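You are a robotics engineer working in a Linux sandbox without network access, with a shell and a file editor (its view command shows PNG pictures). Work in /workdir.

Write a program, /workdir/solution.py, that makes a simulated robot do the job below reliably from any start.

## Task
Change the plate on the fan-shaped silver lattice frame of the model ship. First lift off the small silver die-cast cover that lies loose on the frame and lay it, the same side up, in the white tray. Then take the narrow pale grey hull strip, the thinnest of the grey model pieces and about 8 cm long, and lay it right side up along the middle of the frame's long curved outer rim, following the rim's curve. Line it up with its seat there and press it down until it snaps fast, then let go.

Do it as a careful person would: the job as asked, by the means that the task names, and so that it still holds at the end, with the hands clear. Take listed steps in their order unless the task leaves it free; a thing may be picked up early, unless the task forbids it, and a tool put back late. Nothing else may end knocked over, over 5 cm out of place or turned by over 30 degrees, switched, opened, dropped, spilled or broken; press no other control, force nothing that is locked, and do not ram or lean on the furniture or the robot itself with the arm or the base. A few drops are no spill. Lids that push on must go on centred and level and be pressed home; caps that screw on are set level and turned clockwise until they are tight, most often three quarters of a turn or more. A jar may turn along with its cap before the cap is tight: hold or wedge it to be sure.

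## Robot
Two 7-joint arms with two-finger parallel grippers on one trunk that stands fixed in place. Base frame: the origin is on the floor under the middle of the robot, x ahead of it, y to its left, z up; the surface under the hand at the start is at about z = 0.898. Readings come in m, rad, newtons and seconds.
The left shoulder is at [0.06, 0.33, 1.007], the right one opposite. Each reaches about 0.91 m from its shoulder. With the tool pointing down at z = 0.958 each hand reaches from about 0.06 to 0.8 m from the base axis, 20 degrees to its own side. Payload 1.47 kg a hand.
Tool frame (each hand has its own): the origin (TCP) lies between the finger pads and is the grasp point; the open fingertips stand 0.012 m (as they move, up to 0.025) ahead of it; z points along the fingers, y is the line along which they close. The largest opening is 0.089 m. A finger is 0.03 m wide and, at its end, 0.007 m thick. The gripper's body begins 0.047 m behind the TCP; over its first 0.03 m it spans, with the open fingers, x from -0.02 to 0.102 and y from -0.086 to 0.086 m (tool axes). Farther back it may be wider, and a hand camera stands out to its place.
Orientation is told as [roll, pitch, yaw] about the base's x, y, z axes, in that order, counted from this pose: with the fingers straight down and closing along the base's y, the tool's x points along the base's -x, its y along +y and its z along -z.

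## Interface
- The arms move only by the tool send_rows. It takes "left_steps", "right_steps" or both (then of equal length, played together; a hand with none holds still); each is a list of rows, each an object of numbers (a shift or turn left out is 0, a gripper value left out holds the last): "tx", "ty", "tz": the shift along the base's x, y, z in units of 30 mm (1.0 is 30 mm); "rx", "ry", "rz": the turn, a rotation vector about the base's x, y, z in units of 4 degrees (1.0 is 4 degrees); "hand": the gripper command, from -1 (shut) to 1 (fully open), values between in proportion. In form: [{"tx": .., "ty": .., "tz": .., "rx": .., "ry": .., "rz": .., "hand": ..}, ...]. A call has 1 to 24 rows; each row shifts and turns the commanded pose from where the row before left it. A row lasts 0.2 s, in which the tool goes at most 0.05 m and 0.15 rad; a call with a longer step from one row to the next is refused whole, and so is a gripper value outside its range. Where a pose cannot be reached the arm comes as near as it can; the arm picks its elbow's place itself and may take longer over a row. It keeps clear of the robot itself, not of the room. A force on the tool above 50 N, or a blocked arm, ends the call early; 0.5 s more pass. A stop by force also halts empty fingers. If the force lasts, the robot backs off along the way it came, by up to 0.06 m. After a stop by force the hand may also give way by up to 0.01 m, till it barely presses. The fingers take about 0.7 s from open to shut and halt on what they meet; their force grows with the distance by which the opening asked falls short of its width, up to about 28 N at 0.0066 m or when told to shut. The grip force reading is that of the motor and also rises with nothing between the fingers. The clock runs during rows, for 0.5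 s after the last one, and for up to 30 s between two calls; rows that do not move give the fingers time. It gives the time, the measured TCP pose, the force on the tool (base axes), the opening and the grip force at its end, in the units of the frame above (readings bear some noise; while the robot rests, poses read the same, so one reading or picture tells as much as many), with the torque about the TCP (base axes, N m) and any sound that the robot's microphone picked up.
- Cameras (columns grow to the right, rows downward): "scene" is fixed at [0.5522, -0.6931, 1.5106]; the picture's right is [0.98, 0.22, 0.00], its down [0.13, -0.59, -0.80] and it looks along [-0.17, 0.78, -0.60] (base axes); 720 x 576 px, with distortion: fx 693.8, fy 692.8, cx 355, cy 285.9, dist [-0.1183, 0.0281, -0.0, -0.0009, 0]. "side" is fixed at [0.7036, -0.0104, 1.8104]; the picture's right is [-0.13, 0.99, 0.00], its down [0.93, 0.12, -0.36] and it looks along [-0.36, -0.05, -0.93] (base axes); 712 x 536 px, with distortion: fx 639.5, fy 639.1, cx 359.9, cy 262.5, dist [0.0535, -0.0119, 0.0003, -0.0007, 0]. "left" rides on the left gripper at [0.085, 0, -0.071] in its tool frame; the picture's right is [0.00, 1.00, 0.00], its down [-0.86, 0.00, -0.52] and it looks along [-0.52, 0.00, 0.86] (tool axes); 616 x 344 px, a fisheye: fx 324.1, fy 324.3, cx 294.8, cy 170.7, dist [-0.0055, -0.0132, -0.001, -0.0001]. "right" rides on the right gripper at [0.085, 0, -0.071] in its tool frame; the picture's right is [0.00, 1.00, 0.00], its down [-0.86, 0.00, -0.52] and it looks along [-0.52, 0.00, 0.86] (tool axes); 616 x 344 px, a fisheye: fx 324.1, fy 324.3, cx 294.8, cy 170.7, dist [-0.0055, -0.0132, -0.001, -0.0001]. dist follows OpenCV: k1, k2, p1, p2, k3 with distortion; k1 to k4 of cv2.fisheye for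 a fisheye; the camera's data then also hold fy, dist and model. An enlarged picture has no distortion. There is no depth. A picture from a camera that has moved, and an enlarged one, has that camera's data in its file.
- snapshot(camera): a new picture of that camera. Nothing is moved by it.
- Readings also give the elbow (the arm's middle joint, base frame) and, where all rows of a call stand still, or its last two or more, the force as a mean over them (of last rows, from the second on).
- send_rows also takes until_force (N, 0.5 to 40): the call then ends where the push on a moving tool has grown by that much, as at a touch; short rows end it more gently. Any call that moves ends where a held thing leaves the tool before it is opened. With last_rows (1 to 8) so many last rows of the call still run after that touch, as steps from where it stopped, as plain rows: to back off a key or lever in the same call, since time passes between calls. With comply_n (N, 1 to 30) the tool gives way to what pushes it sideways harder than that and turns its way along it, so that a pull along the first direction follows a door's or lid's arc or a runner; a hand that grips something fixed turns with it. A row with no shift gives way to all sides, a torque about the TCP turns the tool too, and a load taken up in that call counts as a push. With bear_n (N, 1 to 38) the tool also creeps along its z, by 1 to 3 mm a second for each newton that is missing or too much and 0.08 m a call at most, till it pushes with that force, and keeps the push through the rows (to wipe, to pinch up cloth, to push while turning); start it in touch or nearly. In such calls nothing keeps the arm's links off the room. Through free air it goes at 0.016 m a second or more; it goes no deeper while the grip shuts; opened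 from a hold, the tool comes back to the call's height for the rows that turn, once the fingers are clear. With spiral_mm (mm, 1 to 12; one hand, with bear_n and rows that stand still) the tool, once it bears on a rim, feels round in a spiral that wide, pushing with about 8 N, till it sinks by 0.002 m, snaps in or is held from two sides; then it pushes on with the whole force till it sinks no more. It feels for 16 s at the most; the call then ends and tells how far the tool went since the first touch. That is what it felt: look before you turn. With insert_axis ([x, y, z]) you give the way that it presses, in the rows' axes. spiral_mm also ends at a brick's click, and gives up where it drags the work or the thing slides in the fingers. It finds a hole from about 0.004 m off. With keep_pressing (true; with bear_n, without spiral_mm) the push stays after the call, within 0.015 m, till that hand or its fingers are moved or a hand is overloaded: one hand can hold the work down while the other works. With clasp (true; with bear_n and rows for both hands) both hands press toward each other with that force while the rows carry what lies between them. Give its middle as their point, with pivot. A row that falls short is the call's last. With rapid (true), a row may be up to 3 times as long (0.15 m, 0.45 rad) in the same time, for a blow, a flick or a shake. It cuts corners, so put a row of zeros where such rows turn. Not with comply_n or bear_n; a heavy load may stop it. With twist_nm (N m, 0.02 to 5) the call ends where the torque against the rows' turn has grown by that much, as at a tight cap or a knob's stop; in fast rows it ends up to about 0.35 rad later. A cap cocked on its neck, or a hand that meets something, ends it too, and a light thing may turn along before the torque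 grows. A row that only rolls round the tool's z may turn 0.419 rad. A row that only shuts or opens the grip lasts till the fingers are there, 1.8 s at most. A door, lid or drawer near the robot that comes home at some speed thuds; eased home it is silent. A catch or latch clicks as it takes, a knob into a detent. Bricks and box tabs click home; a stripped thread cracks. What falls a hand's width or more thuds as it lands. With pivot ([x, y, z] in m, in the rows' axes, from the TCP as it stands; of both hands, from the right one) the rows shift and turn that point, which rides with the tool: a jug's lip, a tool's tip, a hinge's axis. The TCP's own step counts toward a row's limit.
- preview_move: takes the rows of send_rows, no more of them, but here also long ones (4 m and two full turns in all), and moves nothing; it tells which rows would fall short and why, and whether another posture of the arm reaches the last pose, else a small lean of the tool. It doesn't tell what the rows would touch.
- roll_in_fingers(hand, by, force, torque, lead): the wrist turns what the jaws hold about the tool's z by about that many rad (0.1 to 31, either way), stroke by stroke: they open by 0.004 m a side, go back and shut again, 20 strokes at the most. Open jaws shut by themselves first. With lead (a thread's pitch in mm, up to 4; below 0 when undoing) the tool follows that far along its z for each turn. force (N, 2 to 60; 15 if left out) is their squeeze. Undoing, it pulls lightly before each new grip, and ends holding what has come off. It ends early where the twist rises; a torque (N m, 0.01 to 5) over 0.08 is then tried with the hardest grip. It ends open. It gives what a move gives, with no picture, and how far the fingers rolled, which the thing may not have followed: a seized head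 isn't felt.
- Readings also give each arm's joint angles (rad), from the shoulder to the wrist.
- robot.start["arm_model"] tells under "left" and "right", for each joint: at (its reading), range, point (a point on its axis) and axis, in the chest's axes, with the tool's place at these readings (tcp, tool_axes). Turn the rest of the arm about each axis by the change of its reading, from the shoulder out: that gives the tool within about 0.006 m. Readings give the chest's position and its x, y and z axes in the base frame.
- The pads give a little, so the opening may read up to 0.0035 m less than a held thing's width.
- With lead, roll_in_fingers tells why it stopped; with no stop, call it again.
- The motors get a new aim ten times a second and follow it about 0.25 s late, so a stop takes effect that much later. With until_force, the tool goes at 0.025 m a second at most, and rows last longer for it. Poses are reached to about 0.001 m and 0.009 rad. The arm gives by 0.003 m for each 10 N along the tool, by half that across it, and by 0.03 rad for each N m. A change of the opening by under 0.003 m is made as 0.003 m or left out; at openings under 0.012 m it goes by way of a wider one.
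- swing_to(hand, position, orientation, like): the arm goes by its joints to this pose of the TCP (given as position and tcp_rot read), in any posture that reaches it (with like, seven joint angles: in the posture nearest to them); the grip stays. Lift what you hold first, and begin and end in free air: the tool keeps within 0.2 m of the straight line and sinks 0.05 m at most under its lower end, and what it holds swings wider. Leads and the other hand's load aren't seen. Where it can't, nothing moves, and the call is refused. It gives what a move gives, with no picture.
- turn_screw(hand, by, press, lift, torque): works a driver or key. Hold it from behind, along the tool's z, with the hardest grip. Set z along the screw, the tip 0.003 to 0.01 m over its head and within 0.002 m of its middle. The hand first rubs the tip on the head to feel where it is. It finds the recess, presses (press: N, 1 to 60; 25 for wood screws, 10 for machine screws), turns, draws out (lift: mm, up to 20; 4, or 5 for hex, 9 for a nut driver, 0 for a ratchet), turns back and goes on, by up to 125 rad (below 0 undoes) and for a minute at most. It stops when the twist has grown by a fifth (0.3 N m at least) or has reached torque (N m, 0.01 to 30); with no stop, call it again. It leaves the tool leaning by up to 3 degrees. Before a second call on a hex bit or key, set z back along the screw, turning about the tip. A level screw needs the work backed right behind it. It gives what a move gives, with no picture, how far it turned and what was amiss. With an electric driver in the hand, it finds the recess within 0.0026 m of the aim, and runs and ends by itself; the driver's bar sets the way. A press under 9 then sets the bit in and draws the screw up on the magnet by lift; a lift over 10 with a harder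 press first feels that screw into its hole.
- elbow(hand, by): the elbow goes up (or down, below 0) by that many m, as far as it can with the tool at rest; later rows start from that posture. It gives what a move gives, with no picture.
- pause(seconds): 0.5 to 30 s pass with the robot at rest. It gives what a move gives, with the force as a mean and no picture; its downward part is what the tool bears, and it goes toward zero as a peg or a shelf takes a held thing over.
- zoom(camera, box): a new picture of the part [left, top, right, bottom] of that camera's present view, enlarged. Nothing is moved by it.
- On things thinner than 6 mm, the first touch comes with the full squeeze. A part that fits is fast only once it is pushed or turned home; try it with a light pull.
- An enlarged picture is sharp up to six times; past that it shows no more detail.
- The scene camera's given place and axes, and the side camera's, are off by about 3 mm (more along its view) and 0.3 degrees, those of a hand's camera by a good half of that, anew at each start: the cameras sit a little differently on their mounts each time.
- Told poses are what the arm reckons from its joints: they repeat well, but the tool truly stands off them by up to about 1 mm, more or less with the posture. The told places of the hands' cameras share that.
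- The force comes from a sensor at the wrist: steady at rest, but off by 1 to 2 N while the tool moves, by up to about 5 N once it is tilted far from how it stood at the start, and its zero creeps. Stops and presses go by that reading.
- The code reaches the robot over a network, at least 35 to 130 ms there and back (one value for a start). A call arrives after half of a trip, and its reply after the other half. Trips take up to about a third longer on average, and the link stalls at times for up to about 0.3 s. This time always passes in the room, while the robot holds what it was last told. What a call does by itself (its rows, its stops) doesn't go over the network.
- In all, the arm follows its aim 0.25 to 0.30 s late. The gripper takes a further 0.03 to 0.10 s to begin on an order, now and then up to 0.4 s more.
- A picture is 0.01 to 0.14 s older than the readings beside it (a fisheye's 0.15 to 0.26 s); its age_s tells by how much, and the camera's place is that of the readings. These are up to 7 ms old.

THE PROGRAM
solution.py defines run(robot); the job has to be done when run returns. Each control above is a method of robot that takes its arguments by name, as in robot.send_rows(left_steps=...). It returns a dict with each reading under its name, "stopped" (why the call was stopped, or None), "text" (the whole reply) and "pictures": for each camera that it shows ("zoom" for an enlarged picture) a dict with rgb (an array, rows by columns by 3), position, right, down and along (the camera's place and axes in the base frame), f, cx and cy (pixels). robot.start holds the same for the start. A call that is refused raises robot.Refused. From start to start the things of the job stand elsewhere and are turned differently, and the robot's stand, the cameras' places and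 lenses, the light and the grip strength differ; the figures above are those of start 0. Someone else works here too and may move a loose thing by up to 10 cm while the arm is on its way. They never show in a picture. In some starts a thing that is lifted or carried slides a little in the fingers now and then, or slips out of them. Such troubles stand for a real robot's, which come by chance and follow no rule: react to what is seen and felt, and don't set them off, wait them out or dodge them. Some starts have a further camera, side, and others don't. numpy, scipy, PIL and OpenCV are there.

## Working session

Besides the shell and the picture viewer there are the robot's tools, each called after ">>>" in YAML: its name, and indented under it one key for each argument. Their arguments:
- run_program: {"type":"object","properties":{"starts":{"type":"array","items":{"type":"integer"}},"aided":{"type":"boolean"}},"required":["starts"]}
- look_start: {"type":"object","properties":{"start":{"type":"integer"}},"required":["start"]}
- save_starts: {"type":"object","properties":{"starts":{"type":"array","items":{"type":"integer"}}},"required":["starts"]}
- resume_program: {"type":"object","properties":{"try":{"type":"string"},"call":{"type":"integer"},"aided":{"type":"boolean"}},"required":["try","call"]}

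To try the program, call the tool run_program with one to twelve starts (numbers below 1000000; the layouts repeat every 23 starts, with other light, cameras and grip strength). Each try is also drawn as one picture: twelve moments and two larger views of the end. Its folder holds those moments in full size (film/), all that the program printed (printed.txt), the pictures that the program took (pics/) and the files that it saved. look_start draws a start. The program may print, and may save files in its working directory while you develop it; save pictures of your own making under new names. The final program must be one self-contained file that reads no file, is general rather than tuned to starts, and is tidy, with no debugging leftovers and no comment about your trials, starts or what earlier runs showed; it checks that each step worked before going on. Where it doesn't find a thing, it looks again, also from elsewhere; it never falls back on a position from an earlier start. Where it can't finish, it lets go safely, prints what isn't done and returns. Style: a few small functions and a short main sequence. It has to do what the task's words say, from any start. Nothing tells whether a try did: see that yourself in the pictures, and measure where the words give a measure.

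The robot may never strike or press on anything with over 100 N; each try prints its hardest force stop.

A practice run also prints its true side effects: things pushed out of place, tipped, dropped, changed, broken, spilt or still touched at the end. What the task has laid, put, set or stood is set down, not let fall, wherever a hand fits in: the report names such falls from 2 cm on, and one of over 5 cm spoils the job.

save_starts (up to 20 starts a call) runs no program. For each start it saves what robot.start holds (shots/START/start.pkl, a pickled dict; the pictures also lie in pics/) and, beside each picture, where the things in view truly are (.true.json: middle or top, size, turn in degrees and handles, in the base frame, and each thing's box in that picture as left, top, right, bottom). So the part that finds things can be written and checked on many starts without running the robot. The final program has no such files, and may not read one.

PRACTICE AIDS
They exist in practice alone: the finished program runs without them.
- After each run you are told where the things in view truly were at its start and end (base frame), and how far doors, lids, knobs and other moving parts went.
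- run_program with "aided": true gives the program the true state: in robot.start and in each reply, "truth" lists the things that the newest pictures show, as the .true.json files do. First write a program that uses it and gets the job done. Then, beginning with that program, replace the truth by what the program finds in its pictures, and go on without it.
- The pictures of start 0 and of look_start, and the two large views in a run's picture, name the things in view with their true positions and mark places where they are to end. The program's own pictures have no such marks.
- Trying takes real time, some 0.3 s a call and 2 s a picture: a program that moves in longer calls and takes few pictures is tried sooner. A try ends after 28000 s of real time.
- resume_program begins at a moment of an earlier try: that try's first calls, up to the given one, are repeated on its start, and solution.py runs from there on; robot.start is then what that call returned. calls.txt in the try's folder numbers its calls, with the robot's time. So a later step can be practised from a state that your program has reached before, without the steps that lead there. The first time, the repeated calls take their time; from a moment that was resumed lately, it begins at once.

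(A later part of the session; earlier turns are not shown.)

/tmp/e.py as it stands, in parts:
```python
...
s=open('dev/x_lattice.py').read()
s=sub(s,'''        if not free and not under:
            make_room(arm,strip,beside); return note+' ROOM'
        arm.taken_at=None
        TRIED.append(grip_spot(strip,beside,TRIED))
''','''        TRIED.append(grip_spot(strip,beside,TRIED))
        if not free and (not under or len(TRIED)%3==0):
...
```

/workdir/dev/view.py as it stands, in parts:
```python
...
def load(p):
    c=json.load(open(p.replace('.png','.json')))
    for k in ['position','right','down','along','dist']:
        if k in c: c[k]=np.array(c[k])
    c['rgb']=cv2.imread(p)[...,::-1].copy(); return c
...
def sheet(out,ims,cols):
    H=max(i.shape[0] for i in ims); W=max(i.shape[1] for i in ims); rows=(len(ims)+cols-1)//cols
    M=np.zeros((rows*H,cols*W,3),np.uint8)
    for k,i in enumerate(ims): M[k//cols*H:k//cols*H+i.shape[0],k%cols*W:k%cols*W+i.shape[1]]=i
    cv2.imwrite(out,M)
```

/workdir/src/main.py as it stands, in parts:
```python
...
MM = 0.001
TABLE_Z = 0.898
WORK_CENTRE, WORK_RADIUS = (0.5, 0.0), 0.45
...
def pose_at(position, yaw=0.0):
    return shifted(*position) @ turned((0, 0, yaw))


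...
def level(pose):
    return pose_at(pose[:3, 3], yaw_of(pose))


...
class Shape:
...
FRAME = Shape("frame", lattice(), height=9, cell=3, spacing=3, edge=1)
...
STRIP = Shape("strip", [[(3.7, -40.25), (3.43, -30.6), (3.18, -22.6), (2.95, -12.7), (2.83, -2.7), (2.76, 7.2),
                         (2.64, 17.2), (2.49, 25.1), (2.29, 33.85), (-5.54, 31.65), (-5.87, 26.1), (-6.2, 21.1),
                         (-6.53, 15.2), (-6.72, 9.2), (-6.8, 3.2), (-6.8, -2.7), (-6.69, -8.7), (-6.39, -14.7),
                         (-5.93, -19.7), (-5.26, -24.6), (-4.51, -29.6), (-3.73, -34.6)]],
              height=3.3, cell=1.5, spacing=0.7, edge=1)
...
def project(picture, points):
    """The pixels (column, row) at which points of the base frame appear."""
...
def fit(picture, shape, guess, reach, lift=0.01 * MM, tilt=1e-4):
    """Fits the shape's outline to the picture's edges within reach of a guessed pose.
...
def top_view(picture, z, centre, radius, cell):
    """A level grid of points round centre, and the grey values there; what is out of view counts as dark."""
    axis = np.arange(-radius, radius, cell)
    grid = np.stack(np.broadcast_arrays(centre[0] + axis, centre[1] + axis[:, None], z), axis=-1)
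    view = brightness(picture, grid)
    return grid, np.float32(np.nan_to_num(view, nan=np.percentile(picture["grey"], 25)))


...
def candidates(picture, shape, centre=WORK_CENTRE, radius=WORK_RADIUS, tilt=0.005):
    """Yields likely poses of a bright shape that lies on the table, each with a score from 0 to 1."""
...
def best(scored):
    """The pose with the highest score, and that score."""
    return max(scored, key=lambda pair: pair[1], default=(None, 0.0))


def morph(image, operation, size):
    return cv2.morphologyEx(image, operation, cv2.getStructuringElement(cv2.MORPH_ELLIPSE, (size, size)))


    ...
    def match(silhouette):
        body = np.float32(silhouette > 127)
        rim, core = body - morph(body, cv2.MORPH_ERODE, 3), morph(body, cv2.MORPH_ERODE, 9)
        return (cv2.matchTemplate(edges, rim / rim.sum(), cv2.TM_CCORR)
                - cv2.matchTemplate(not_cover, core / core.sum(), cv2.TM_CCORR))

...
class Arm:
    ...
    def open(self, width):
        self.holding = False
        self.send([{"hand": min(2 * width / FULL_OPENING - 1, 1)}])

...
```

View /workdir/m0.png

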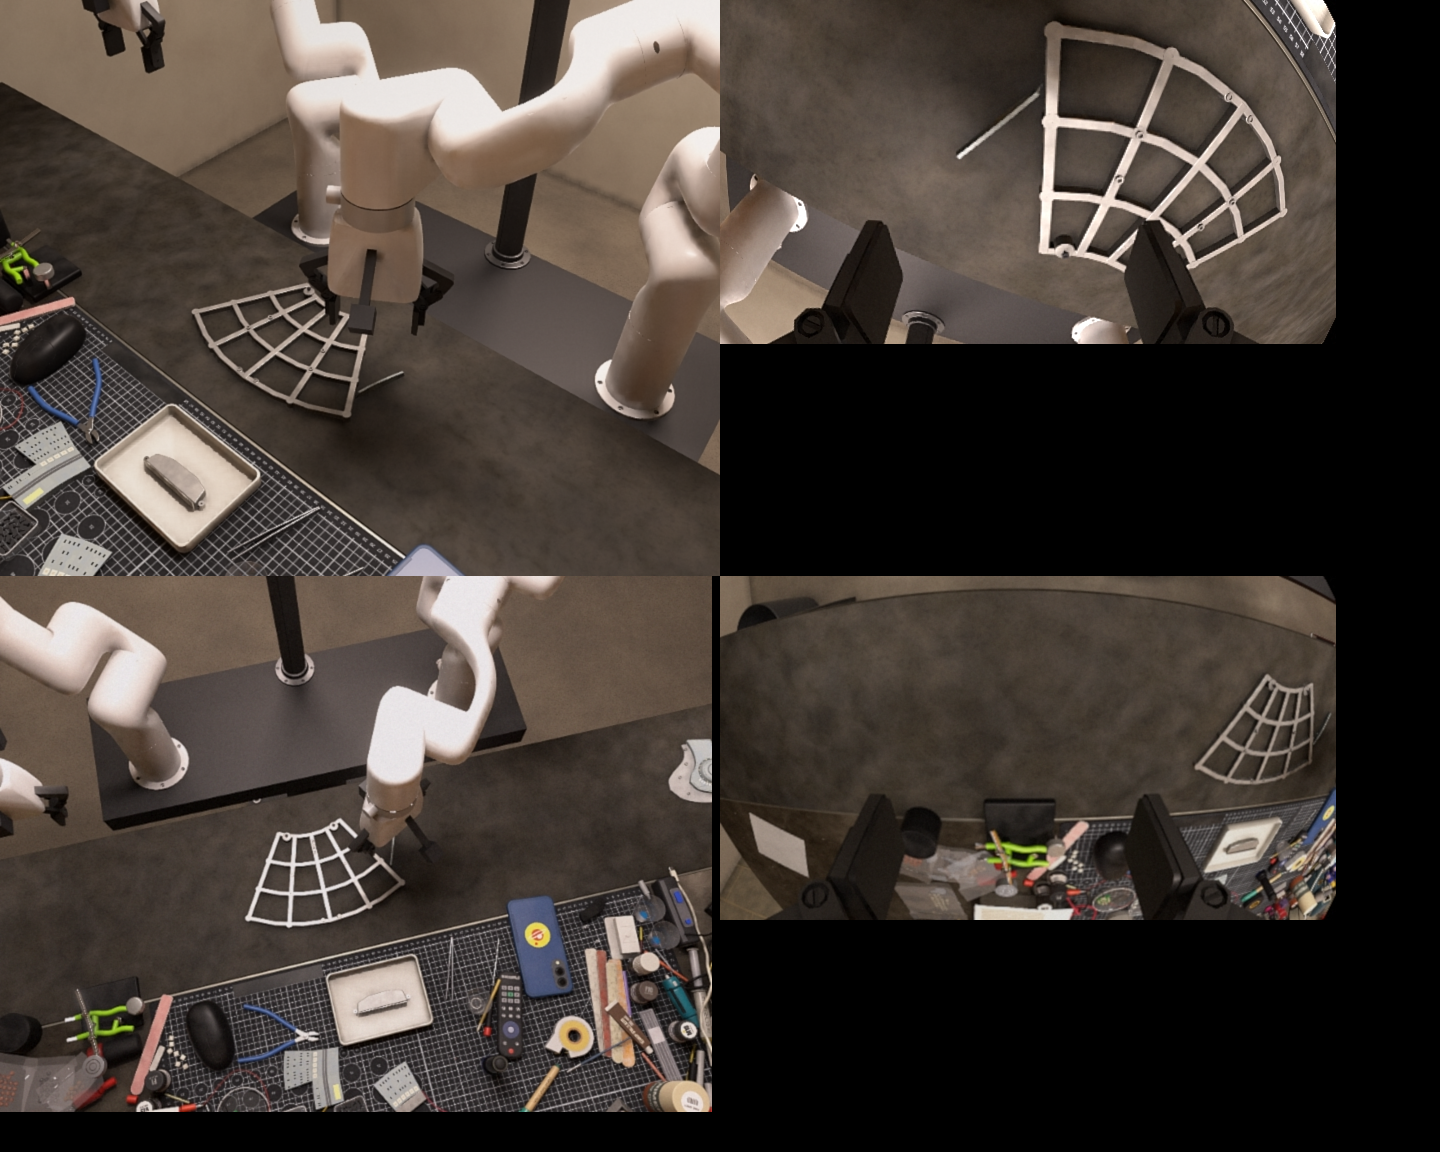

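```bash
cd /workdir && sed -n 4660,4778p runs/094_start79/log.txt | cut -c1-150 | grep -v "UPT\|snapshot"
```

```text
      findg strip (416.4 187.2 901.8 | -0.03 -0.00 -0.22) 0.94 0.09
      find strip (452.7 77.1 901.0 | -0.00 0.01 119.11) 0.67 0.65
      findg strip (452.7 77.2 901.1 | -0.00 0.01 118.61) 0.68 0.58
1634 zoom {'camera': 'side', 'box': [356, 276, 424, 311]}
      findZ strip (423.3 57.0 900.9 | 0.35 -23.82 -61.24) 0.45 0.44
      findZg strip (423.8 57.2 900.9 | 0.43 -28.33 -61.30) 0.45 0.34
1635 zoom {'camera': 'side', 'box': [356, 277, 424, 311]}
      findZ strip (425.0 58.0 900.9 | 0.43 -23.80 -61.31) 0.44 0.43
      findZg strip (425.0 57.9 900.9 | -0.06 -29.84 -60.96) 0.44 0.37
1636 zoom {'camera': 'scene', 'box': [299, 371, 397, 421]}
      findZ strip (502.6 64.4 901.1 | 1.35 -22.98 23.39) 0.51 0.47
      findZg strip (502.1 59.9 900.9 | 0.02 24.64 -155.31) 0.46 0.45
1637 zoom {'camera': 'right', 'box': [555, 158, 616, 189]}
      findZ strip (509.0 22.6 901.1 | 4.36 10.86 20.15) 0.51 0.51
      findZg strip (430.0 63.6 901.2 | 6.81 -11.03 -69.14) 0.39 0.39
1638 zoom {'camera': 'right', 'box': [561, 188, 616, 216]}
      findZ strip (571.7 95.9 901.2 | 9.49 26.96 12.78) 0.51 0.47
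      findZg strip (570.5 142.0 901.2 | -3.48 -0.74 -4.56) 0.24 0.23
1639 zoom {'camera': 'right', 'box': [561, 186, 616, 213]}
      findZ strip (571.6 104.6 901.4 | 13.54 26.39 17.87) 0.51 0.50
      findZg strip (569.4 172.9 901.2 | 0.85 3.90 -3.60) 0.27 0.22
      find strip (396.7 -53.6 900.9 | 0.01 0.03 -90.66) 0.63 0.63
      findg strip (412.7 -50.0 900.8 | -0.00 -0.04 88.66) 0.62 0.61
      find strip (489.6 64.1 901.0 | 0.00 -0.02 -157.25) 0.73 0.62
      findg strip (566.4 -179.7 901.0 | -0.01 -0.02 177.19) 0.60 0.59
      find strip (513.7 -48.4 901.1 | -0.00 0.01 179.15) 0.63 0.56
      findg strip (422.9 56.5 901.2 | -0.00 -0.01 -61.33) 0.74 0.58
1640 zoom {'camera': 'side', 'box': [341, 264, 409, 298]}
      findZ strip (436.2 64.3 900.9 | 0.18 -27.36 -61.11) 0.52 0.47
      findZg strip (439.4 66.0 900.9 | 0.41 -30.48 -61.29) 0.43 0.43
1641 zoom {'camera': 'scene', 'box': [261, 304, 350, 349]}
      findZ strip (414.2 -52.7 901.2 | -3.87 15.40 -94.39) 0.54 0.52
      findZg strip (414.2 -49.7 901.3 | 5.69 -15.60 83.89) 0.51 0.45
1642 zoom {'camera': 'scene', 'box': [227, 327, 320, 373]}
      findZ strip (495.4 -49.7 901.2 | 4.31 -14.79 85.39) 0.51 0.50
      findZg strip (475.9 -49.7 901.2 | 5.51 -15.35 84.18) 0.52 0.51
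1643 zoom {'camera': 'side', 'box': [356, 296, 425, 330]}
      findZ strip (484.1 81.6 900.9 | -0.70 34.68 -156.02) 0.32 0.22
      findZg strip (461.0 79.2 901.2 | -0.05 -2.48 -61.00) 0.36 0.31
1644 zoom {'camera': 'side', 'box': [228, 326, 297, 360]}
      findZ strip (455.9 -177.4 900.9 | -2.24 32.81 -122.17) 0.51 0.45
      findZg strip (455.9 -177.4 900.9 | -2.14 33.93 -122.20) 0.50 0.36
1645 zoom {'camera': 'scene', 'box': [302, 362, 399, 410]}
      findZ strip (502.7 64.5 901.1 | 1.25 -23.01 23.53) 0.53 0.51
      findZg strip (436.9 59.2 900.4 | 3.93 -32.26 116.85) 0.45 0.40
1646 2205.3 L send<open n=1  p=[412.9, 201.5, 983.0] rot=[-0.1, 0.2, 89.4] F=[0.2, -0.3, 0.5] op=24.4 g=0  
1647 2206.4 L send<follow n=2  p=[413.2, 202.3, 948.6] rot=[0.0, 0.1, 89.5] F=[0.0, -0.1, 0.4] op=24.4 g=0  
1648 2211.8 L send<touch_down n=24 {'until_force': 2.5} p=[413.2, 201.7, 923.6] rot=[-0.1, 0.2, 89.4] F=[-0.3, 0.0, 0.2] op=24.4 g=0  
1649 2213.2 L send<touch_down n=11 {'until_force': 2.5} p=[413.3, 201.5, 922.9] rot=[-0.1, 0.1, 89.4] F=[0.1, -0.4, 0.3] op=24.4 g=0 STOP the force on
1650 2214.2 L send<open n=1  p=[413.3, 201.5, 922.9] rot=[-0.1, 0.2, 89.4] F=[0.0, 0.0, 0.0] op=33.1 g=0  
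1651 2215.6 L send<follow n=4  p=[413.3, 202.0, 938.2] rot=[-0.1, 0.2, 89.4] F=[0.0, 0.0, 0.4] op=33.1 g=0  
1652 2216.7 L send<follow n=2  p=[412.8, 202.3, 982.1] rot=[-0.1, 0.2, 89.4] F=[0.4, -0.1, 0.0] op=33.1 g=0  
      find frame (529.8 -49.6 904.1 | 0.11 -0.25 0.24) 0.87 0.60
      find frame (513.1 -53.6 905.1 | 0.01 -0.00 -0.21) 0.89 0.59
      find frame (519.4 -50.0 910.3 | 0.01 0.03 -0.25) 0.92 0.64
1657 2220.6 L send<open n=1  p=[412.8, 202.3, 982.2] rot=[-0.1, 0.2, 89.4] F=[0.4, -0.2, 0.2] op=0.0 g=20  
1658 2222.2 L send<follow n=5  p=[391.1, 201.9, 953.8] rot=[0.2, -0.2, 89.4] F=[0.3, -0.3, 0.4] op=0.0 g=20  
1659 2223.7 L send<follow n=4  p=[391.2, 201.5, 929.3] rot=[0.2, -0.2, 89.5] F=[0.2, -0.1, 0.5] op=0.0 g=21  
1660 2225.1 L send<follow n=4  p=[418.5, 201.5, 928.4] rot=[-0.2, 0.2, 89.4] F=[0.5, 0.1, 0.3] op=0.0 g=20  
1661 2227.1 L send<follow n=7  p=[418.1, 201.5, 983.1] rot=[-0.2, 0.2, 89.4] F=[0.3, -0.3, 0.3] op=0.0 g=20  
      lone [0.88, 0.43, 1.59] ['(425.6 185.5 901.3 | 0.00 0.00 179.09)']
1666 zoom {'camera': 'scene', 'box': [390, 397, 491, 448]}
      findZ strip (426.4 188.3 901.0 | 1.63 -3.26 -0.78) 0.93 0.12
      find frame (529.8 -49.6 904.1 | 0.10 -0.26 0.24) 0.87 0.60
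      find frame (513.1 -53.6 905.0 | 0.01 0.01 -0.22) 0.89 0.59
      find frame (519.4 -50.0 910.4 | 0.01 0.04 -0.25) 0.92 0.64
1667 2231.9 L send<open n=1  p=[418.2, 201.4, 982.8] rot=[-0.2, 0.2, 89.4] F=[0.2, 0.1, 0.4] op=24.0 g=0  
1668 2232.7 L send<follow n=1  p=[426.8, 188.8, 956.4] rot=[0.2, -0.2, 89.5] F=[0.2, 0.4, 0.3] op=24.0 g=0  
1670 zoom {'camera': 'left', 'box': [166, 119, 426, 249]}
      findZ strip (415.5 186.9 900.6 | 0.29 -1.64 -0.22) 0.75 0.73
      findZg strip (415.6 186.3 901.3 | 0.00 -2.41 -0.16) 0.69 0.24
      fit frame (519.4 -50.0 910.4 | 0.00 0.00 -0.25) -> (519.4 -50.0 910.4 | 0.00 0.00 -0.25) 0.00
1671 2234.7 L send<open n=1  p=[426.3, 188.0, 956.4] rot=[0.1, -0.2, 89.4] F=[0.2, 0.0, 0.5] op=18.7 g=0  
1672 2235.7 L send<follow n=2  p=[413.8, 186.9, 943.2] rot=[-0.1, 0.1, 89.9] F=[0.1, 0.0, 0.5] op=18.7 g=0  
1673 2240.7 L send<touch_down n=24 {'until_force': 2.5} p=[414.3, 186.3, 922.8] rot=[-0.1, 0.1, 89.9] F=[0.1, 0.0, 0.8] op=18.7 g=0 STOP the force on 
1674 2242.0 L send<touch_down n=10 {'until_force': 2.5} p=[414.3, 186.3, 922.8] rot=[-0.1, 0.1, 89.9] F=[-0.1, 0.3, 0.7] op=18.7 g=0 STOP the force on
1675 2242.8 L send<straddle n=1  p=[414.1, 186.6, 922.8] rot=[-0.2, 0.2, 89.9] F=[0.7, -1.2, 2.2] op=18.7 g=0  
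1676 2244.4 L send<open n=1  p=[413.5, 186.9, 922.6] rot=[0.0, 0.1, 90.0] F=[0.4, 0.1, 0.7] op=9.6 g=19  
      TRUE narrow hull strip ([0.414, 0.185, 0.899], -91.0, 1)
1677 2246.7 L send<follow n=5  p=[413.9, 186.7, 941.6] rot=[0.1, -0.1, 90.0] F=[0.3, 0.1, 0.4] op=9.6 g=16  
      TRUE narrow hull strip ([0.414, 0.184, 0.918], -91.0, 0)
1678 2249.9 L send<follow n=13  p=[489.2, -47.9, 941.8] rot=[-0.1, 0.2, 89.6] F=[0.1, 0.0, 0.8] op=9.6 g=16  
      TRUE narrow hull strip ([0.49, -0.05, 0.918], -91.0, 0)
```

```bash
cd /workdir && cat > dev/seatstat.py <<'E'
import re,glob,numpy as np
rows=[]
for f in sorted(glob.glob('runs/*/log.txt')):
    L=open(f).read().splitlines(); T=None;F=None
    for i,l in enumerate(L):
        m=re.match(r'\s*TRUE narrow hull strip \(\[(.*?)\], (.*?), (.*?)\)',l)
        if m: T=np.array(eval(m[1]))*1000
        m=re.match(r'\s*TRUE metal ship frame \(\[(.*?)\]',l)
        if m: F=np.array(eval(m[1]))*1000
        m=re.match(r'\s*fit strip \((.*?)\|.*-> \((.*?)\|.*\) ([\d.]+)',l)
        if m and 'zoom' in L[i-1]+L[i-2] and 'fit seat' not in L[i-1] and T is not None and F is not None:
            a,b=np.array(m[1].split(),float),np.array(m[2].split(),float)
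            rows.append((f[5:-8],*(b-a)[:2],float(m[3]),*(T-F)[:2]-(86,-2),T[2]))
R=np.array([r[1:] for r in rows]); ok=(np.abs(R[:,3:5]).max(1)<2.1)
print(len(R),ok.sum())
print('ok dx',np.percentile(R[ok,0],[0,1,5,50,95,99,100]).round(1),'dy',np.percentile(R[ok,1],[0,1,5,50,95,99,100]).round(1),'share',np.percentile(R[ok,2],[0,1,5,50]).round(2))
for r,o in zip(rows,ok):
    if not o or np.hypot(r[1],r[2])>2.6: print(r[0],np.round(r[1:],1))
E
python3 dev/seatstat.py | tail -60
```

```text
261 223
ok dx [-1.1 -1.1 -0.7  0.1  0.9  1.6  1.8] dy [-3.3 -2.5 -2.1 -1.2  1.7  2.6  3.1] share [0.81 0.85 0.9  0.97]
015_start4 [-1.10e+00  7.00e-01  6.00e-01 -2.90e+01  2.00e+00  9.19e+02]
016_start1 [-2.70e+00  0.00e+00  6.00e-01 -2.90e+01  1.00e+00  9.19e+02]
019_start1 [-1.70e+00 -1.40e+00  6.00e-01 -3.20e+01 -6.00e+00  9.19e+02]
019_start1 [ 3.00e-01  1.00e+00  6.00e-01 -2.40e+01  1.00e+00  9.19e+02]
019_start1 [ 1.0e-01 -7.0e-01  6.0e-01 -2.8e+01  2.0e+00  9.2e+02]
019_start1 [ 0.0e+00 -1.0e-01  6.0e-01 -2.9e+01  4.0e+00  9.2e+02]
019_start1 [-5.00e-01  8.00e-01  7.00e-01 -2.90e+01  8.00e+00  9.19e+02]
019_start1 [-3.00e-01  3.00e-01  7.00e-01 -2.70e+01  4.00e+00  9.21e+02]
019_start1 [ 0.0e+00  2.0e-01  7.0e-01 -2.6e+01  5.0e+00  9.2e+02]
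019_start6 [ 5.00e-01  5.00e-01  7.00e-01 -2.60e+01  1.00e+00  9.19e+02]
019_start7 [ 1.90e+00  7.00e-01  7.00e-01 -2.90e+01 -1.00e+00  9.18e+02]
019_start8 [-2.10e+00 -1.10e+00  7.00e-01 -2.90e+01  1.00e+00  9.19e+02]
020_start1 [-1.30e+00  2.00e+00  6.00e-01 -2.70e+01 -2.00e+00  9.17e+02]
025_start1 [-1.90e+00  1.00e-01  6.00e-01 -2.90e+01  1.00e+00  9.18e+02]
025_start1 [-2.00e-01 -3.00e-01  7.00e-01 -2.80e+01  0.00e+00  9.19e+02]
025_start4 [-1.00e+00 -9.00e-01  6.00e-01 -2.80e+01  0.00e+00  9.18e+02]
025_start4 [-1.30e+00  2.00e+00  6.00e-01 -2.70e+01  2.00e+00  9.19e+02]
025_start4 [ 1.00e-01  2.00e-01  6.00e-01 -2.70e+01  0.00e+00  9.19e+02]
025_start4 [ 5.00e-01  1.00e-01  7.00e-01 -2.80e+01  1.00e+00  9.19e+02]
025_start4 [-1.00e-01  1.00e-01  6.00e-01 -2.80e+01  1.00e+00  9.19e+02]
025_start4 [-8.00e-01  1.30e+00  7.00e-01 -3.00e+01  1.00e+00  9.19e+02]
025_start4 [ 2.00e-01 -9.00e-01  7.00e-01 -2.80e+01  1.00e+00  9.19e+02]
025_start4 [-6.00e-01 -2.00e-01  6.00e-01 -2.80e+01  2.00e+00  9.18e+02]
025_start4 [ 7.00e-01  6.00e-01  7.00e-01 -2.80e+01  2.00e+00  9.18e+02]
025_start4 [-1.00e+00  8.00e-01  6.00e-01 -2.90e+01  4.00e+00  9.18e+02]
025_start4 [-1.1e+00  8.0e-01  7.0e-01 -2.9e+01  2.0e+00  9.2e+02]
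025_start4 [-1.60e+00  9.00e-01  6.00e-01 -3.00e+01  3.00e+00  9.18e+02]
025_start4 [-2.00e-01  3.00e-01  6.00e-01 -2.80e+01  3.00e+00  9.19e+02]
025_start4 [-1.00e-01  0.00e+00  7.00e-01 -2.90e+01  3.00e+00  9.19e+02]
025_start4 [-6.00e-01  1.80e+00  7.00e-01 -2.90e+01  3.00e+00  9.18e+02]
039_start0 [-2.00e-01  0.00e+00  9.00e-01  2.00e+00  8.00e+00  9.08e+02]
040_start45 [ 1.3e+00 -2.6e+00  9.0e-01  0.0e+00  0.0e+00  9.1e+02]
062_start32 [-2.0e-01  2.6e+00  9.0e-01  0.0e+00  0.0e+00  9.1e+02]
067_start69 [ 1.0e+00 -2.4e+00  9.0e-01  0.0e+00  0.0e+00  9.1e+02]
067_start75 [ 7.0e-01 -3.3e+00  9.0e-01  0.0e+00  0.0e+00  9.1e+02]
067_start80 [ 1.0e-01 -1.3e+00  9.0e-01 -4.0e+00 -2.6e+01  9.1e+02]
067_start80 [-1.00e-01 -1.10e+00  1.00e+00 -5.00e+00 -2.60e+01  9.09e+02]
072_start79 [-5.0e-01  3.0e-01  9.0e-01  1.0e+00  3.0e+00  9.1e+02]
072_start79 [-6.00e-01  3.00e-01  1.00e+00  0.00e+00  3.00e+00  9.09e+02]
082_start1 [ 1.00e-01 -1.10e+00  1.00e+00  0.00e+00 -3.00e+00  9.09e+02]
082_start79 [-6.0e-01  2.6e+00  9.0e-01  0.0e+00  1.0e+00  9.1e+02]
084_start2 [-2.0e-01  1.4e+00  9.0e-01 -1.0e+00 -1.6e+01  9.1e+02]
084_start2 [-4.00e-01  5.00e-01  1.00e+00 -1.00e+00 -1.60e+01  9.09e+02]
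094_start79 [2.0e-01 3.1e+00 9.0e-01 0.0e+00 0.0e+00 9.1e+02]
```

```bash
cd /workdir && cat dev/ed.py && nproc && ls runs/*/pics/*_scene.png runs/*/pics/*_side.png runs/*/pics/*_left.png runs/*/pics/*_right.png 2>/dev/null | wc -l; df -h /workdir | tail -1; ls dev
```

```text
import re
def sub(s,old,new):
    assert s.count(old)==1,(s.count(old),old); return s.replace(old,new)
def fn(s,name,new):
    m=re.search(r'^def %s\(.*?(?=^def |^# ---|^class |\Z)'%name,s,re.S|re.M); return s[:m.start()]+(new.strip('\n')+'\n\n\n' if new else '')+s[m.end():]
a=open('/workdir/src/a_vision.py').read(); b=open('/workdir/src/b_arm.py').read(); c=open('/workdir/src/c_task.py').read()
def save():
    for n,s in (('a_vision',a),('b_arm',b),('c_task',c)): open('/workdir/src/%s.py'%n,'w').write(s.rstrip('\n')+'\n')
2
10006
/dev/vda        252G  9.4G   72G  12% /
base.py
beforeafter.py
cal.pkl
cal2.pkl
calib.py
calib2.py
coverset.py
e1.py
e2.py
e3.py
e4.py
e5.py
e6.py
ed.py
edges.py
ev.sh
lg.sh
load.py
lone.py
lone_t1.py
lone_t2.py
lone_t3.py
lone_t4.py
lone_t5.py
lone_t6.py
lone_t7.py
one.sh
plot.py
relfit.py
rounds.py
seatstat.py
seatstats.py
sights.py
slides.py
slope.py
sum.py
sum.sh
t_blob.py
t_blob2.py
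t_blob3.py
t_blob4.py
t_clutter.py
t_colour.py
t_colour2.py
t_corridor.py
t_cover.py
t_fallen.py
t_fallen2.py
t_fallen3.py
t_green.py
t_green2.py
t_green3.py
t_green4.py
t_holes.py
t_holes2.py
t_holes3.py
t_outline.py
t_search.py
t_trans.py
t_under.py
tail.py
tn.sh
tools.py
view.py
withhome.sh
x_coverat.py
x_cycle.py
x_deep.py
x_drop.py
x_fake.py
x_fallen.py
x_first.py
x_grip.py
x_half.py
x_lattice.py
x_map.py
x_mount.py
x_posture.py
x_prec.py
x_prec2.py
x_press.py
x_ramp.py
x_reach.py
x_repress.py
x_stuck.py
x_tip.py
x_tip2.py
x_tip3.py
x_torque.py
x_trials.py
x_turn.py
```

```bash
cd /workdir && cat > dev/lone_t8.py <<'E'
exec(open('dev/view.py').read())
from scipy.spatial import KDTree
import pickle,random
def lines2(picture, frame, r=12, lo=55):
    grid, view = top_view(picture, TABLE_Z + STRIP.height, WORK_CENTRE, WORK_RADIUS, MM)
    view = np.log(cv2.GaussianBlur(view, (0, 0), 1) + 10)
    edges, ridges = morph(view, cv2.MORPH_GRADIENT, 5) > 0.25, morph(view, cv2.MORPH_TOPHAT, 17) > 0.4
    out={}
    for name in ('old','new'):
        if name=='new':
            edges[edges]=KDTree(FRAME.points @ frame[:3,:3].T+frame[:3,3]).query(grid[edges])[0]>r*MM
        count, patches = cv2.connectedComponents(morph(np.uint8(edges), cv2.MORPH_DILATE, 15)); out[name]=[]
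        for patch in (patches == number for number in range(1, count)):
            (x, y), size, degrees = cv2.minAreaRect(np.float32(grid[patch & edges][:, :2]))
            if (66 if name=='old' else 45) * MM < max(size) < 95 * MM and min(size) < 25 * MM and (patch & ridges).sum() > 100:
                out[name].append((x,y,degrees+90*np.argmin(size),max(size)*1000,min(size)*1000,(patch&ridges).sum(),(patch&ridges&edges).sum()))
    return out
res=[]
runs=sorted(glob.glob('runs/07[2-9]_*')+glob.glob('runs/08[0-5]_*')+glob.glob('runs/094_*'))
runs=runs[int(sys.argv[1])::2]
for run in runs:
    P=[p for p in sorted(glob.glob(run+'/pics/*.png'),key=lambda p:int(os.path.basename(p).split('_')[0])) if 'zoom' not in p]
    if not P: continue
    frame=None
    for p in P[:4]:
        pose,sc=best(candidates(load(p),FRAME))
        if sc>0.65: frame=level(pose); break
    if frame is None: continue
    if len(P)>30: random.seed(1); P=random.sample(P,30)+([run+'/pics/%s.png'%n for n in ('100_scene','102_left','103_side','101_right')] if run.endswith('094_start79') else [])
    for p in P:
        pic=load(p); seen,share=fit(pic,FRAME,frame,20*MM,lift=4*MM,tilt=0.005)
        res.append((p,share,lines2(pic,seen if share>0.4 else frame)))
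    pickle.dump(res,open('/tmp/lone8_%s.pkl'%sys.argv[1],'wb'))
E
export OMP_NUM_THREADS=1; (timeout 560 python3 dev/lone_t8.py 0 & timeout 560 python3 dev/lone_t8.py 1; wait); python3 -c "
import pickle
print([len(pickle.load(open('/tmp/lone8_%d.pkl'%i,'rb'))) for i in (0,1)])"
```

```text
[967, 857]
```

```bash
cd /workdir && cat > /tmp/s.py <<'E'
exec(open('dev/view.py').read())
import pickle
R=sum((pickle.load(open('/tmp/lone8_%d.pkl'%i,'rb')) for i in (0,1)),[])
print(len(R),sum(len(o['old']) for p,s,o in R),sum(len(o['new']) for p,s,o in R))
ims=[];n=0
for p,s,o in R:
    for l in o['new']:
        if any(np.hypot(l[0]-m[0],l[1]-m[1])<0.01 for m in o['old']): continue
        if l[3]<55 or l[5]<150: continue
        pic=load(p); u,v=project(pic,np.array([l[0],l[1],0.901])); im=pic['rgb'][...,::-1].copy()
        cv2.circle(im,(int(u),int(v)),3,(0,0,255),-1)
        im=cv2.copyMakeBorder(im,100,100,100,100,cv2.BORDER_CONSTANT); u=int(np.clip(u,0,im.shape[1]-200)); v=int(np.clip(v,0,im.shape[0]-200))
        im=im[v+20:v+180,u+20:u+180].copy()
        cv2.putText(im,'%d %.0f %.0f %d/%d'%(n,l[3],l[4],l[5],l[6]),(2,12),0,0.42,(0,255,255),1); ims.append(im); print(n,p[5:],'%.2f'%s,np.round(l,2)); n+=1
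sheet('m0.png',ims[:80],10)
for p,s,o in R:
    for l in o['old']:
        if not any(np.hypot(l[0]-m[0],l[1]-m[1])<0.01 for m in o['new']): print('LOST',p,l)
E
python3 /tmp/s.py | cut -c1-130 | tail -70
```

```text
  1.000e+01]
234 083_start95/pics/201_scene.png 0.92 [ 3.900e-01 -8.000e-02  1.023e+01  7.988e+01  8.090e+00  5.270e+02
  1.000e+01]
235 083_start95/pics/196_scene.png 0.64 [ 3.900e-01 -8.000e-02  1.010e+01  8.167e+01  8.520e+00  5.700e+02
  1.600e+01]
236 083_start95/pics/275_left.png 0.68 [4.6000e-01 4.0000e-02 1.4416e+02 7.8820e+01 2.2160e+01 8.0100e+02
 4.8700e+02]
237 083_start95/pics/397_scene.png 0.92 [ 3.900e-01 -8.000e-02  1.067e+01  7.709e+01  7.410e+00  5.040e+02
  8.000e+00]
238 083_start95/pics/274_scene.png 0.90 [4.6000e-01 3.0000e-02 1.4457e+02 7.7190e+01 1.6090e+01 6.5900e+02
 4.4300e+02]
239 083_start95/pics/296_scene.png 0.95 [ 3.900e-01 -8.000e-02  1.023e+01  7.988e+01  8.090e+00  5.370e+02
  8.000e+00]
240 083_start95/pics/232_scene.png 0.95 [ 3.900e-01 -8.000e-02  1.147e+01  7.707e+01  7.360e+00  5.250e+02
  8.000e+00]
241 085_start1/pics/033_scene.png 0.90 [ 4.000e-01 -3.000e-02  1.382e+01  7.011e+01  8.340e+00  5.630e+02
  8.000e+01]
242 085_start1/pics/046_scene.png 0.90 [ 4.000e-01 -3.000e-02  1.404e+01  6.912e+01  8.000e+00  5.470e+02
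  7.700e+01]
243 085_start1/pics/000_left.png 0.88 [ 5.6000e-01 -1.6000e-01  1.5095e+02  9.3730e+01  1.5930e+01  5.8200e+02
  2.5000e+01]
244 085_start1/pics/125_scene.png 0.80 [ 5.100e-01 -1.200e-01  7.596e+01  8.853e+01  2.450e+01  1.028e+03
  3.360e+02]
245 085_start1/pics/191_right.png 0.92 [5.700e-01 3.000e-02 1.761e+01 6.610e+01 6.520e+00 1.950e+02 0.000e+00]
246 085_start1/pics/000_scene.png 0.82 [ 4.000e-01 -3.000e-02  1.404e+01  6.912e+01  8.000e+00  5.490e+02
  7.800e+01]
247 085_start1/pics/190_scene.png 0.85 [ 4.000e-01 -3.000e-02  1.319e+01  7.089e+01  8.440e+00  5.450e+02
  7.200e+01]
248 085_start104/pics/023_scene.png 0.63 [ 4.100e-01 -1.000e-01  1.204e+01  8.716e+01  2.106e+01  7.300e+02
  9.700e+01]
249 085_start104/pics/059_scene.png 0.81 [ 4.100e-01 -1.000e-01  1.585e+01  8.736e+01  1.834e+01  9.190e+02
  9.500e+01]
250 085_start104/pics/066_scene.png 0.95 [ 4.100e-01 -1.000e-01  1.585e+01  8.736e+01  1.834e+01  9.010e+02
  9.100e+01]
251 085_start104/pics/067_right.png 0.96 [ 3.800e-01 -9.000e-02  7.344e+01  5.707e+01  2.005e+01  6.330e+02
  6.300e+01]
252 085_start104/pics/074_scene.png 0.74 [ 4.100e-01 -1.000e-01  1.604e+01  8.736e+01  1.848e+01  9.180e+02
  9.400e+01]
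253 085_start106/pics/163_left.png 0.69 [ 3.1000e-01 -1.2000e-01  1.6823e+02  8.0770e+01  7.3400e+00  5.2700e+02
  6.0000e+00]
254 085_start80/pics/067_right.png 0.76 [ 3.000e-01 -2.000e-01  1.690e+02  8.259e+01  7.850e+00  5.900e+02
  1.900e+01]
255 085_start80/pics/084_right.png 0.75 [ 3.0000e-01 -1.9000e-01  1.6854e+02  8.2550e+01  7.7500e+00  5.5900e+02
  1.0000e+01]
256 094_start1/pics/000_scene.png 0.82 [ 4.000e-01 -3.000e-02  1.404e+01  6.912e+01  8.000e+00  5.490e+02
  7.800e+01]
257 094_start1/pics/000_left.png 0.88 [ 5.6000e-01 -1.6000e-01  1.5095e+02  9.3730e+01  1.5930e+01  5.8200e+02
  2.5000e+01]
258 094_start1/pics/034_scene.png 0.90 [ 4.000e-01 -3.000e-02  1.382e+01  7.011e+01  8.360e+00  5.620e+02
  8.000e+01]
259 094_start1/pics/047_scene.png 0.90 [ 4.000e-01 -3.000e-02  1.404e+01  6.912e+01  8.000e+00  5.530e+02
  8.000e+01]
260 094_start1/pics/048_right.png 0.92 [4.6000e-01 6.0000e-02 1.2026e+02 8.7820e+01 2.5900e+00 3.0400e+02
 0.0000e+00]
261 094_start1/pics/048_right.png 0.92 [4.400e-01 1.500e-01 1.301e+02 6.208e+01 2.033e+01 1.550e+02 1.290e+02]
262 094_start106/pics/088_left.png 0.68 [ 3.000e-01 -1.200e-01  1.690e+02  8.161e+01  7.060e+00  5.060e+02
  5.000e+00]
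263 094_start5/pics/000_left.png 0.89 [ 4.6000e-01 -1.1000e-01  1.0936e+02  5.8570e+01  1.9380e+01  5.6900e+02
  1.1000e+01]
264 094_start5/pics/000_left.png 0.89 [ 4.7000e-01 -1.0000e-02  1.3697e+02  5.7510e+01  1.7890e+01  5.3300e+02
  3.0000e+00]
265 094_start73/pics/000_left.png 0.88 [ 3.200e-01 -2.400e-01  6.026e+01  5.507e+01  2.850e+00  3.920e+02
  2.000e+00]
266 094_start73/pics/000_scene.png 0.91 [ 3.000e-01 -1.300e-01  1.453e+01  6.063e+01  3.660e+00  3.170e+02
  0.000e+00]
267 094_start73/pics/119_scene.png 0.96 [ 3.000e-01 -1.300e-01  1.507e+01  5.868e+01  3.230e+00  3.030e+02
  0.000e+00]
LOST runs/082_start95/pics/164_left.png (0.5184563994407654, 0.044581543654203415, np.float64(76.9306869506836), 69.40445303916931
LOST runs/084_start2/pics/228_side.png (0.47793048620224, -0.2079523801803589, np.float64(1.1232883930206299), 78.08301597833633, 
LOST runs/084_start2/pics/226_right.png (0.47658807039260864, -0.20443367958068848, np.float64(1.468781590461731), 79.076565802097
```

View /workdir/m0.png

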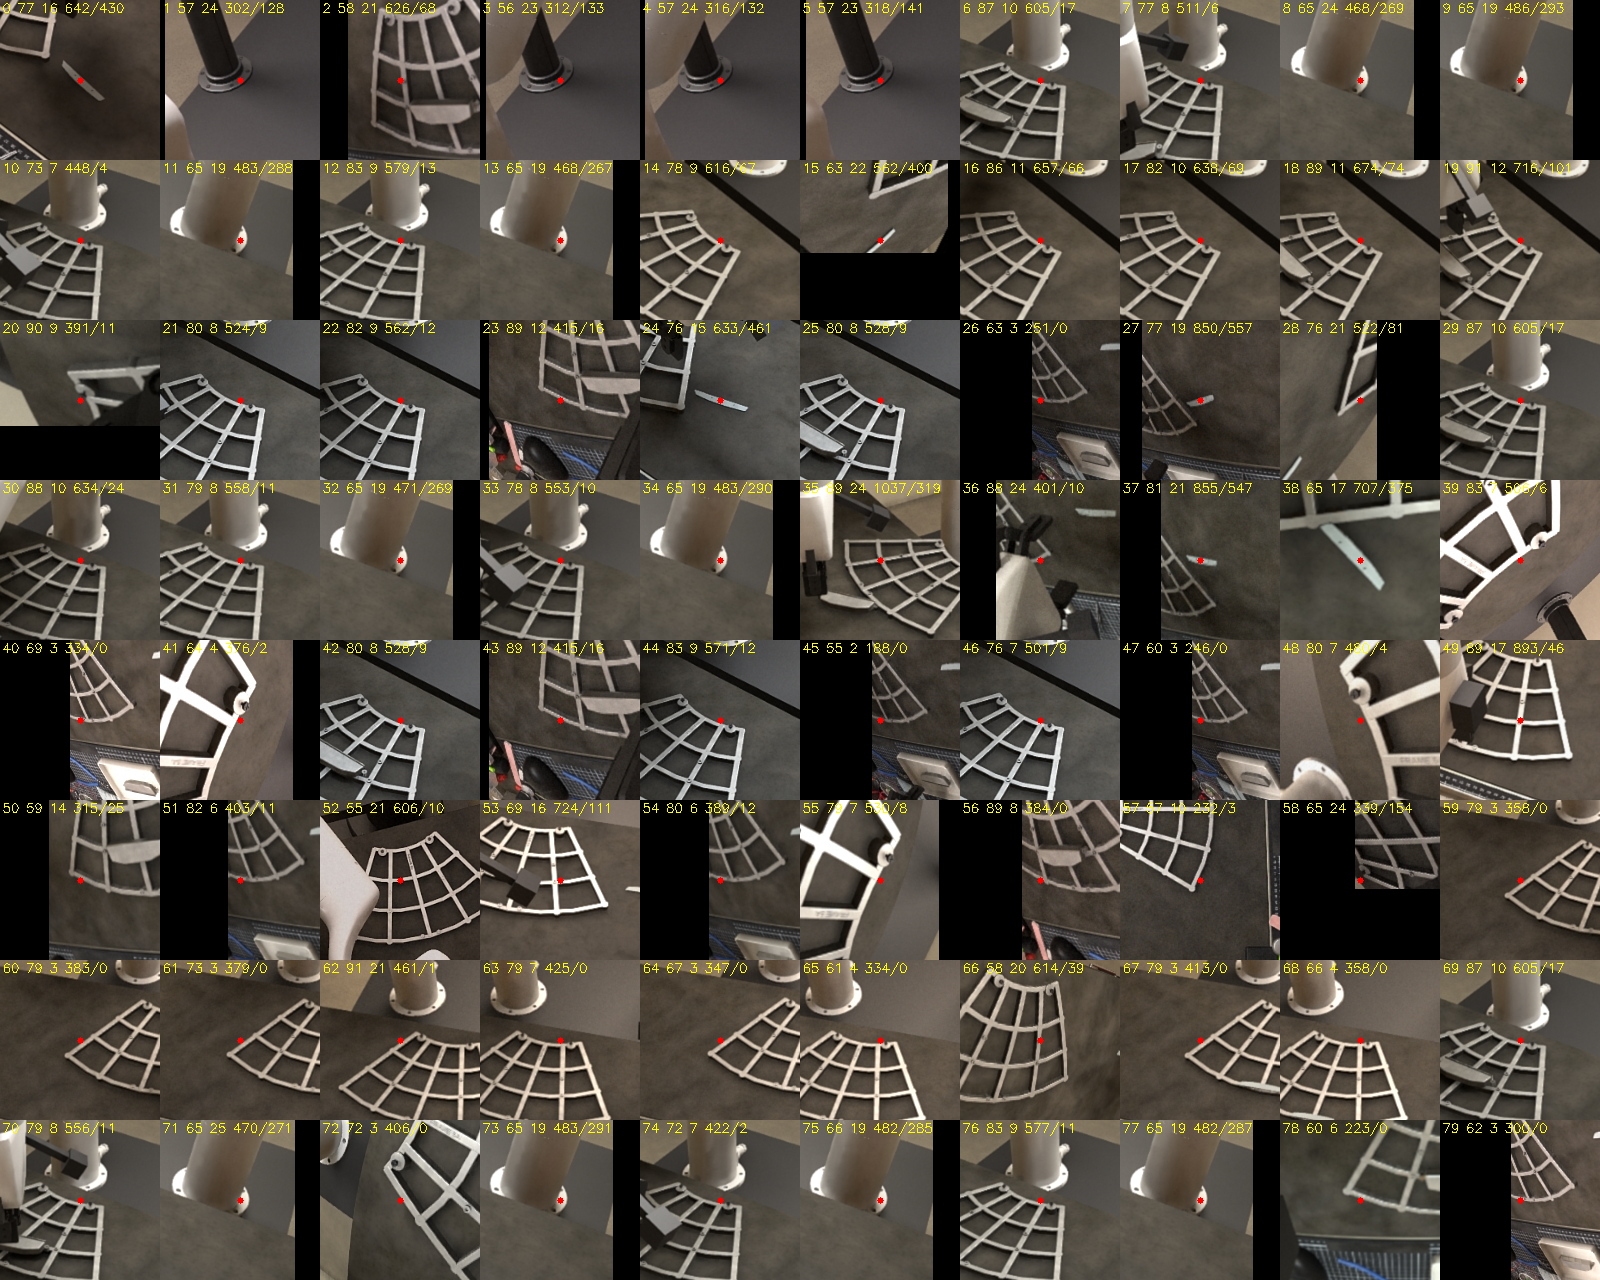

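```bash
cd /workdir && cat > /tmp/s.py <<'E'
exec(open('dev/view.py').read())
import pickle
np.set_printoptions(suppress=True,linewidth=200)
R=sum((pickle.load(open('/tmp/lone8_%d.pkl'%i,'rb')) for i in (0,1)),[])
old=np.array([l for p,s,o in R for l in o['old'] if l[5]>150]); print(len(old),np.sort(old[:,6])[:40])
ims=[];n=0
for p,s,o in R:
    for l in o['new']:
        if any(np.hypot(l[0]-m[0],l[1]-m[1])<0.01 for m in o['old']): continue
        if l[3]<55 or l[6]<130 or l[0]<0.2: continue
        pic=load(p); u,v=project(pic,np.array([l[0],l[1],0.901])); im=pic['rgb'][...,::-1].copy()
        cv2.circle(im,(int(u),int(v)),2,(0,0,255),-1)
        im=cv2.copyMakeBorder(im,100,100,100,100,cv2.BORDER_CONSTANT); u=int(np.clip(u,0,im.shape[1]-200)); v=int(np.clip(v,0,im.shape[0]-200))
        im=im[v+20:v+180,u+20:u+180].copy()
        cv2.putText(im,'%d %.0f %.0f %d/%d'%(n,l[3],l[4],l[5],l[6]),(2,12),0,0.42,(0,255,255),1); ims.append(im); n+=1
print(n); sheet('m0.png',ims[:80],10)
def lines2(picture, frame, r=12):
    from scipy.spatial import KDTree
    grid, view = top_view(picture, TABLE_Z + STRIP.height, WORK_CENTRE, WORK_RADIUS, MM)
    view = np.log(cv2.GaussianBlur(view, (0, 0), 1) + 10)
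    edges, ridges = morph(view, cv2.MORPH_GRADIENT, 5) > 0.25, morph(view, cv2.MORPH_TOPHAT, 17) > 0.4
    edges[edges]=KDTree(FRAME.points @ frame[:3,:3].T+frame[:3,3]).query(grid[edges])[0]>r*MM
    count, patches = cv2.connectedComponents(morph(np.uint8(edges), cv2.MORPH_DILATE, 15))
    for patch in (patches == number for number in range(1, count)):
        (x, y), size, degrees = cv2.minAreaRect(np.float32(grid[patch & edges][:, :2]))
        if np.hypot(x-.413,y-.089)<.05: print(np.round((x*1000,y*1000,degrees+90*np.argmin(size),max(size)*1000,min(size)*1000,(patch&ridges).sum(),(patch&ridges&edges).sum())))
for n in ('100_scene','102_left','103_side','101_right','130_scene','131_right','132_left','133_side','156_scene','158_left','159_side'):
    pic=load('runs/094_start79/pics/%s.png'%n); frame=pose_at((.518,-.05,.907)); seen,share=fit(pic,FRAME,frame,20*MM,lift=4*MM,tilt=0.005); print(n,share); lines2(pic,seen if share>.4 else frame)
E
python3 /tmp/s.py | cut -c1-200 | tail -70
```

```text
843 [ 54.  71. 118. 140. 146. 154. 161. 176. 176. 176. 176. 179. 192. 229. 239. 239. 242. 245. 246. 264. 272. 277. 283. 284. 284. 287. 288. 290. 291. 291. 291. 292. 294. 294. 397. 401. 401. 404. 406.
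 409.]
53
100_scene 0.9039735099337748
[418.  90.  66.  63.  14. 247. 205.]
102_left 0.8399558498896247
[407.  93.  69.  67.  11. 254. 215.]
103_side 0.9183222958057395
101_right 0.9403973509933775
[377.  95.  87. 134.  35. 421. 167.]
130_scene 0.9381898454746137
[419.  91.  70.  65.  15. 304. 259.]
131_right 0.9061810154525386
[408.  91.  70.  69.  23. 385. 151.]
132_left 0.9061277705345502
[409.  96.  72.  71.  11. 322. 273.]
133_side 0.7417218543046358
[409.  89.  63.  70.  21. 454. 331.]
156_scene 0.9481236203090507
[419.  91.  70.  65.  15. 295. 247.]
158_left 0.9085290482076638
159_side 0.8852097130242825
[409.  89.  63.  71.  21. 459. 326.]
```

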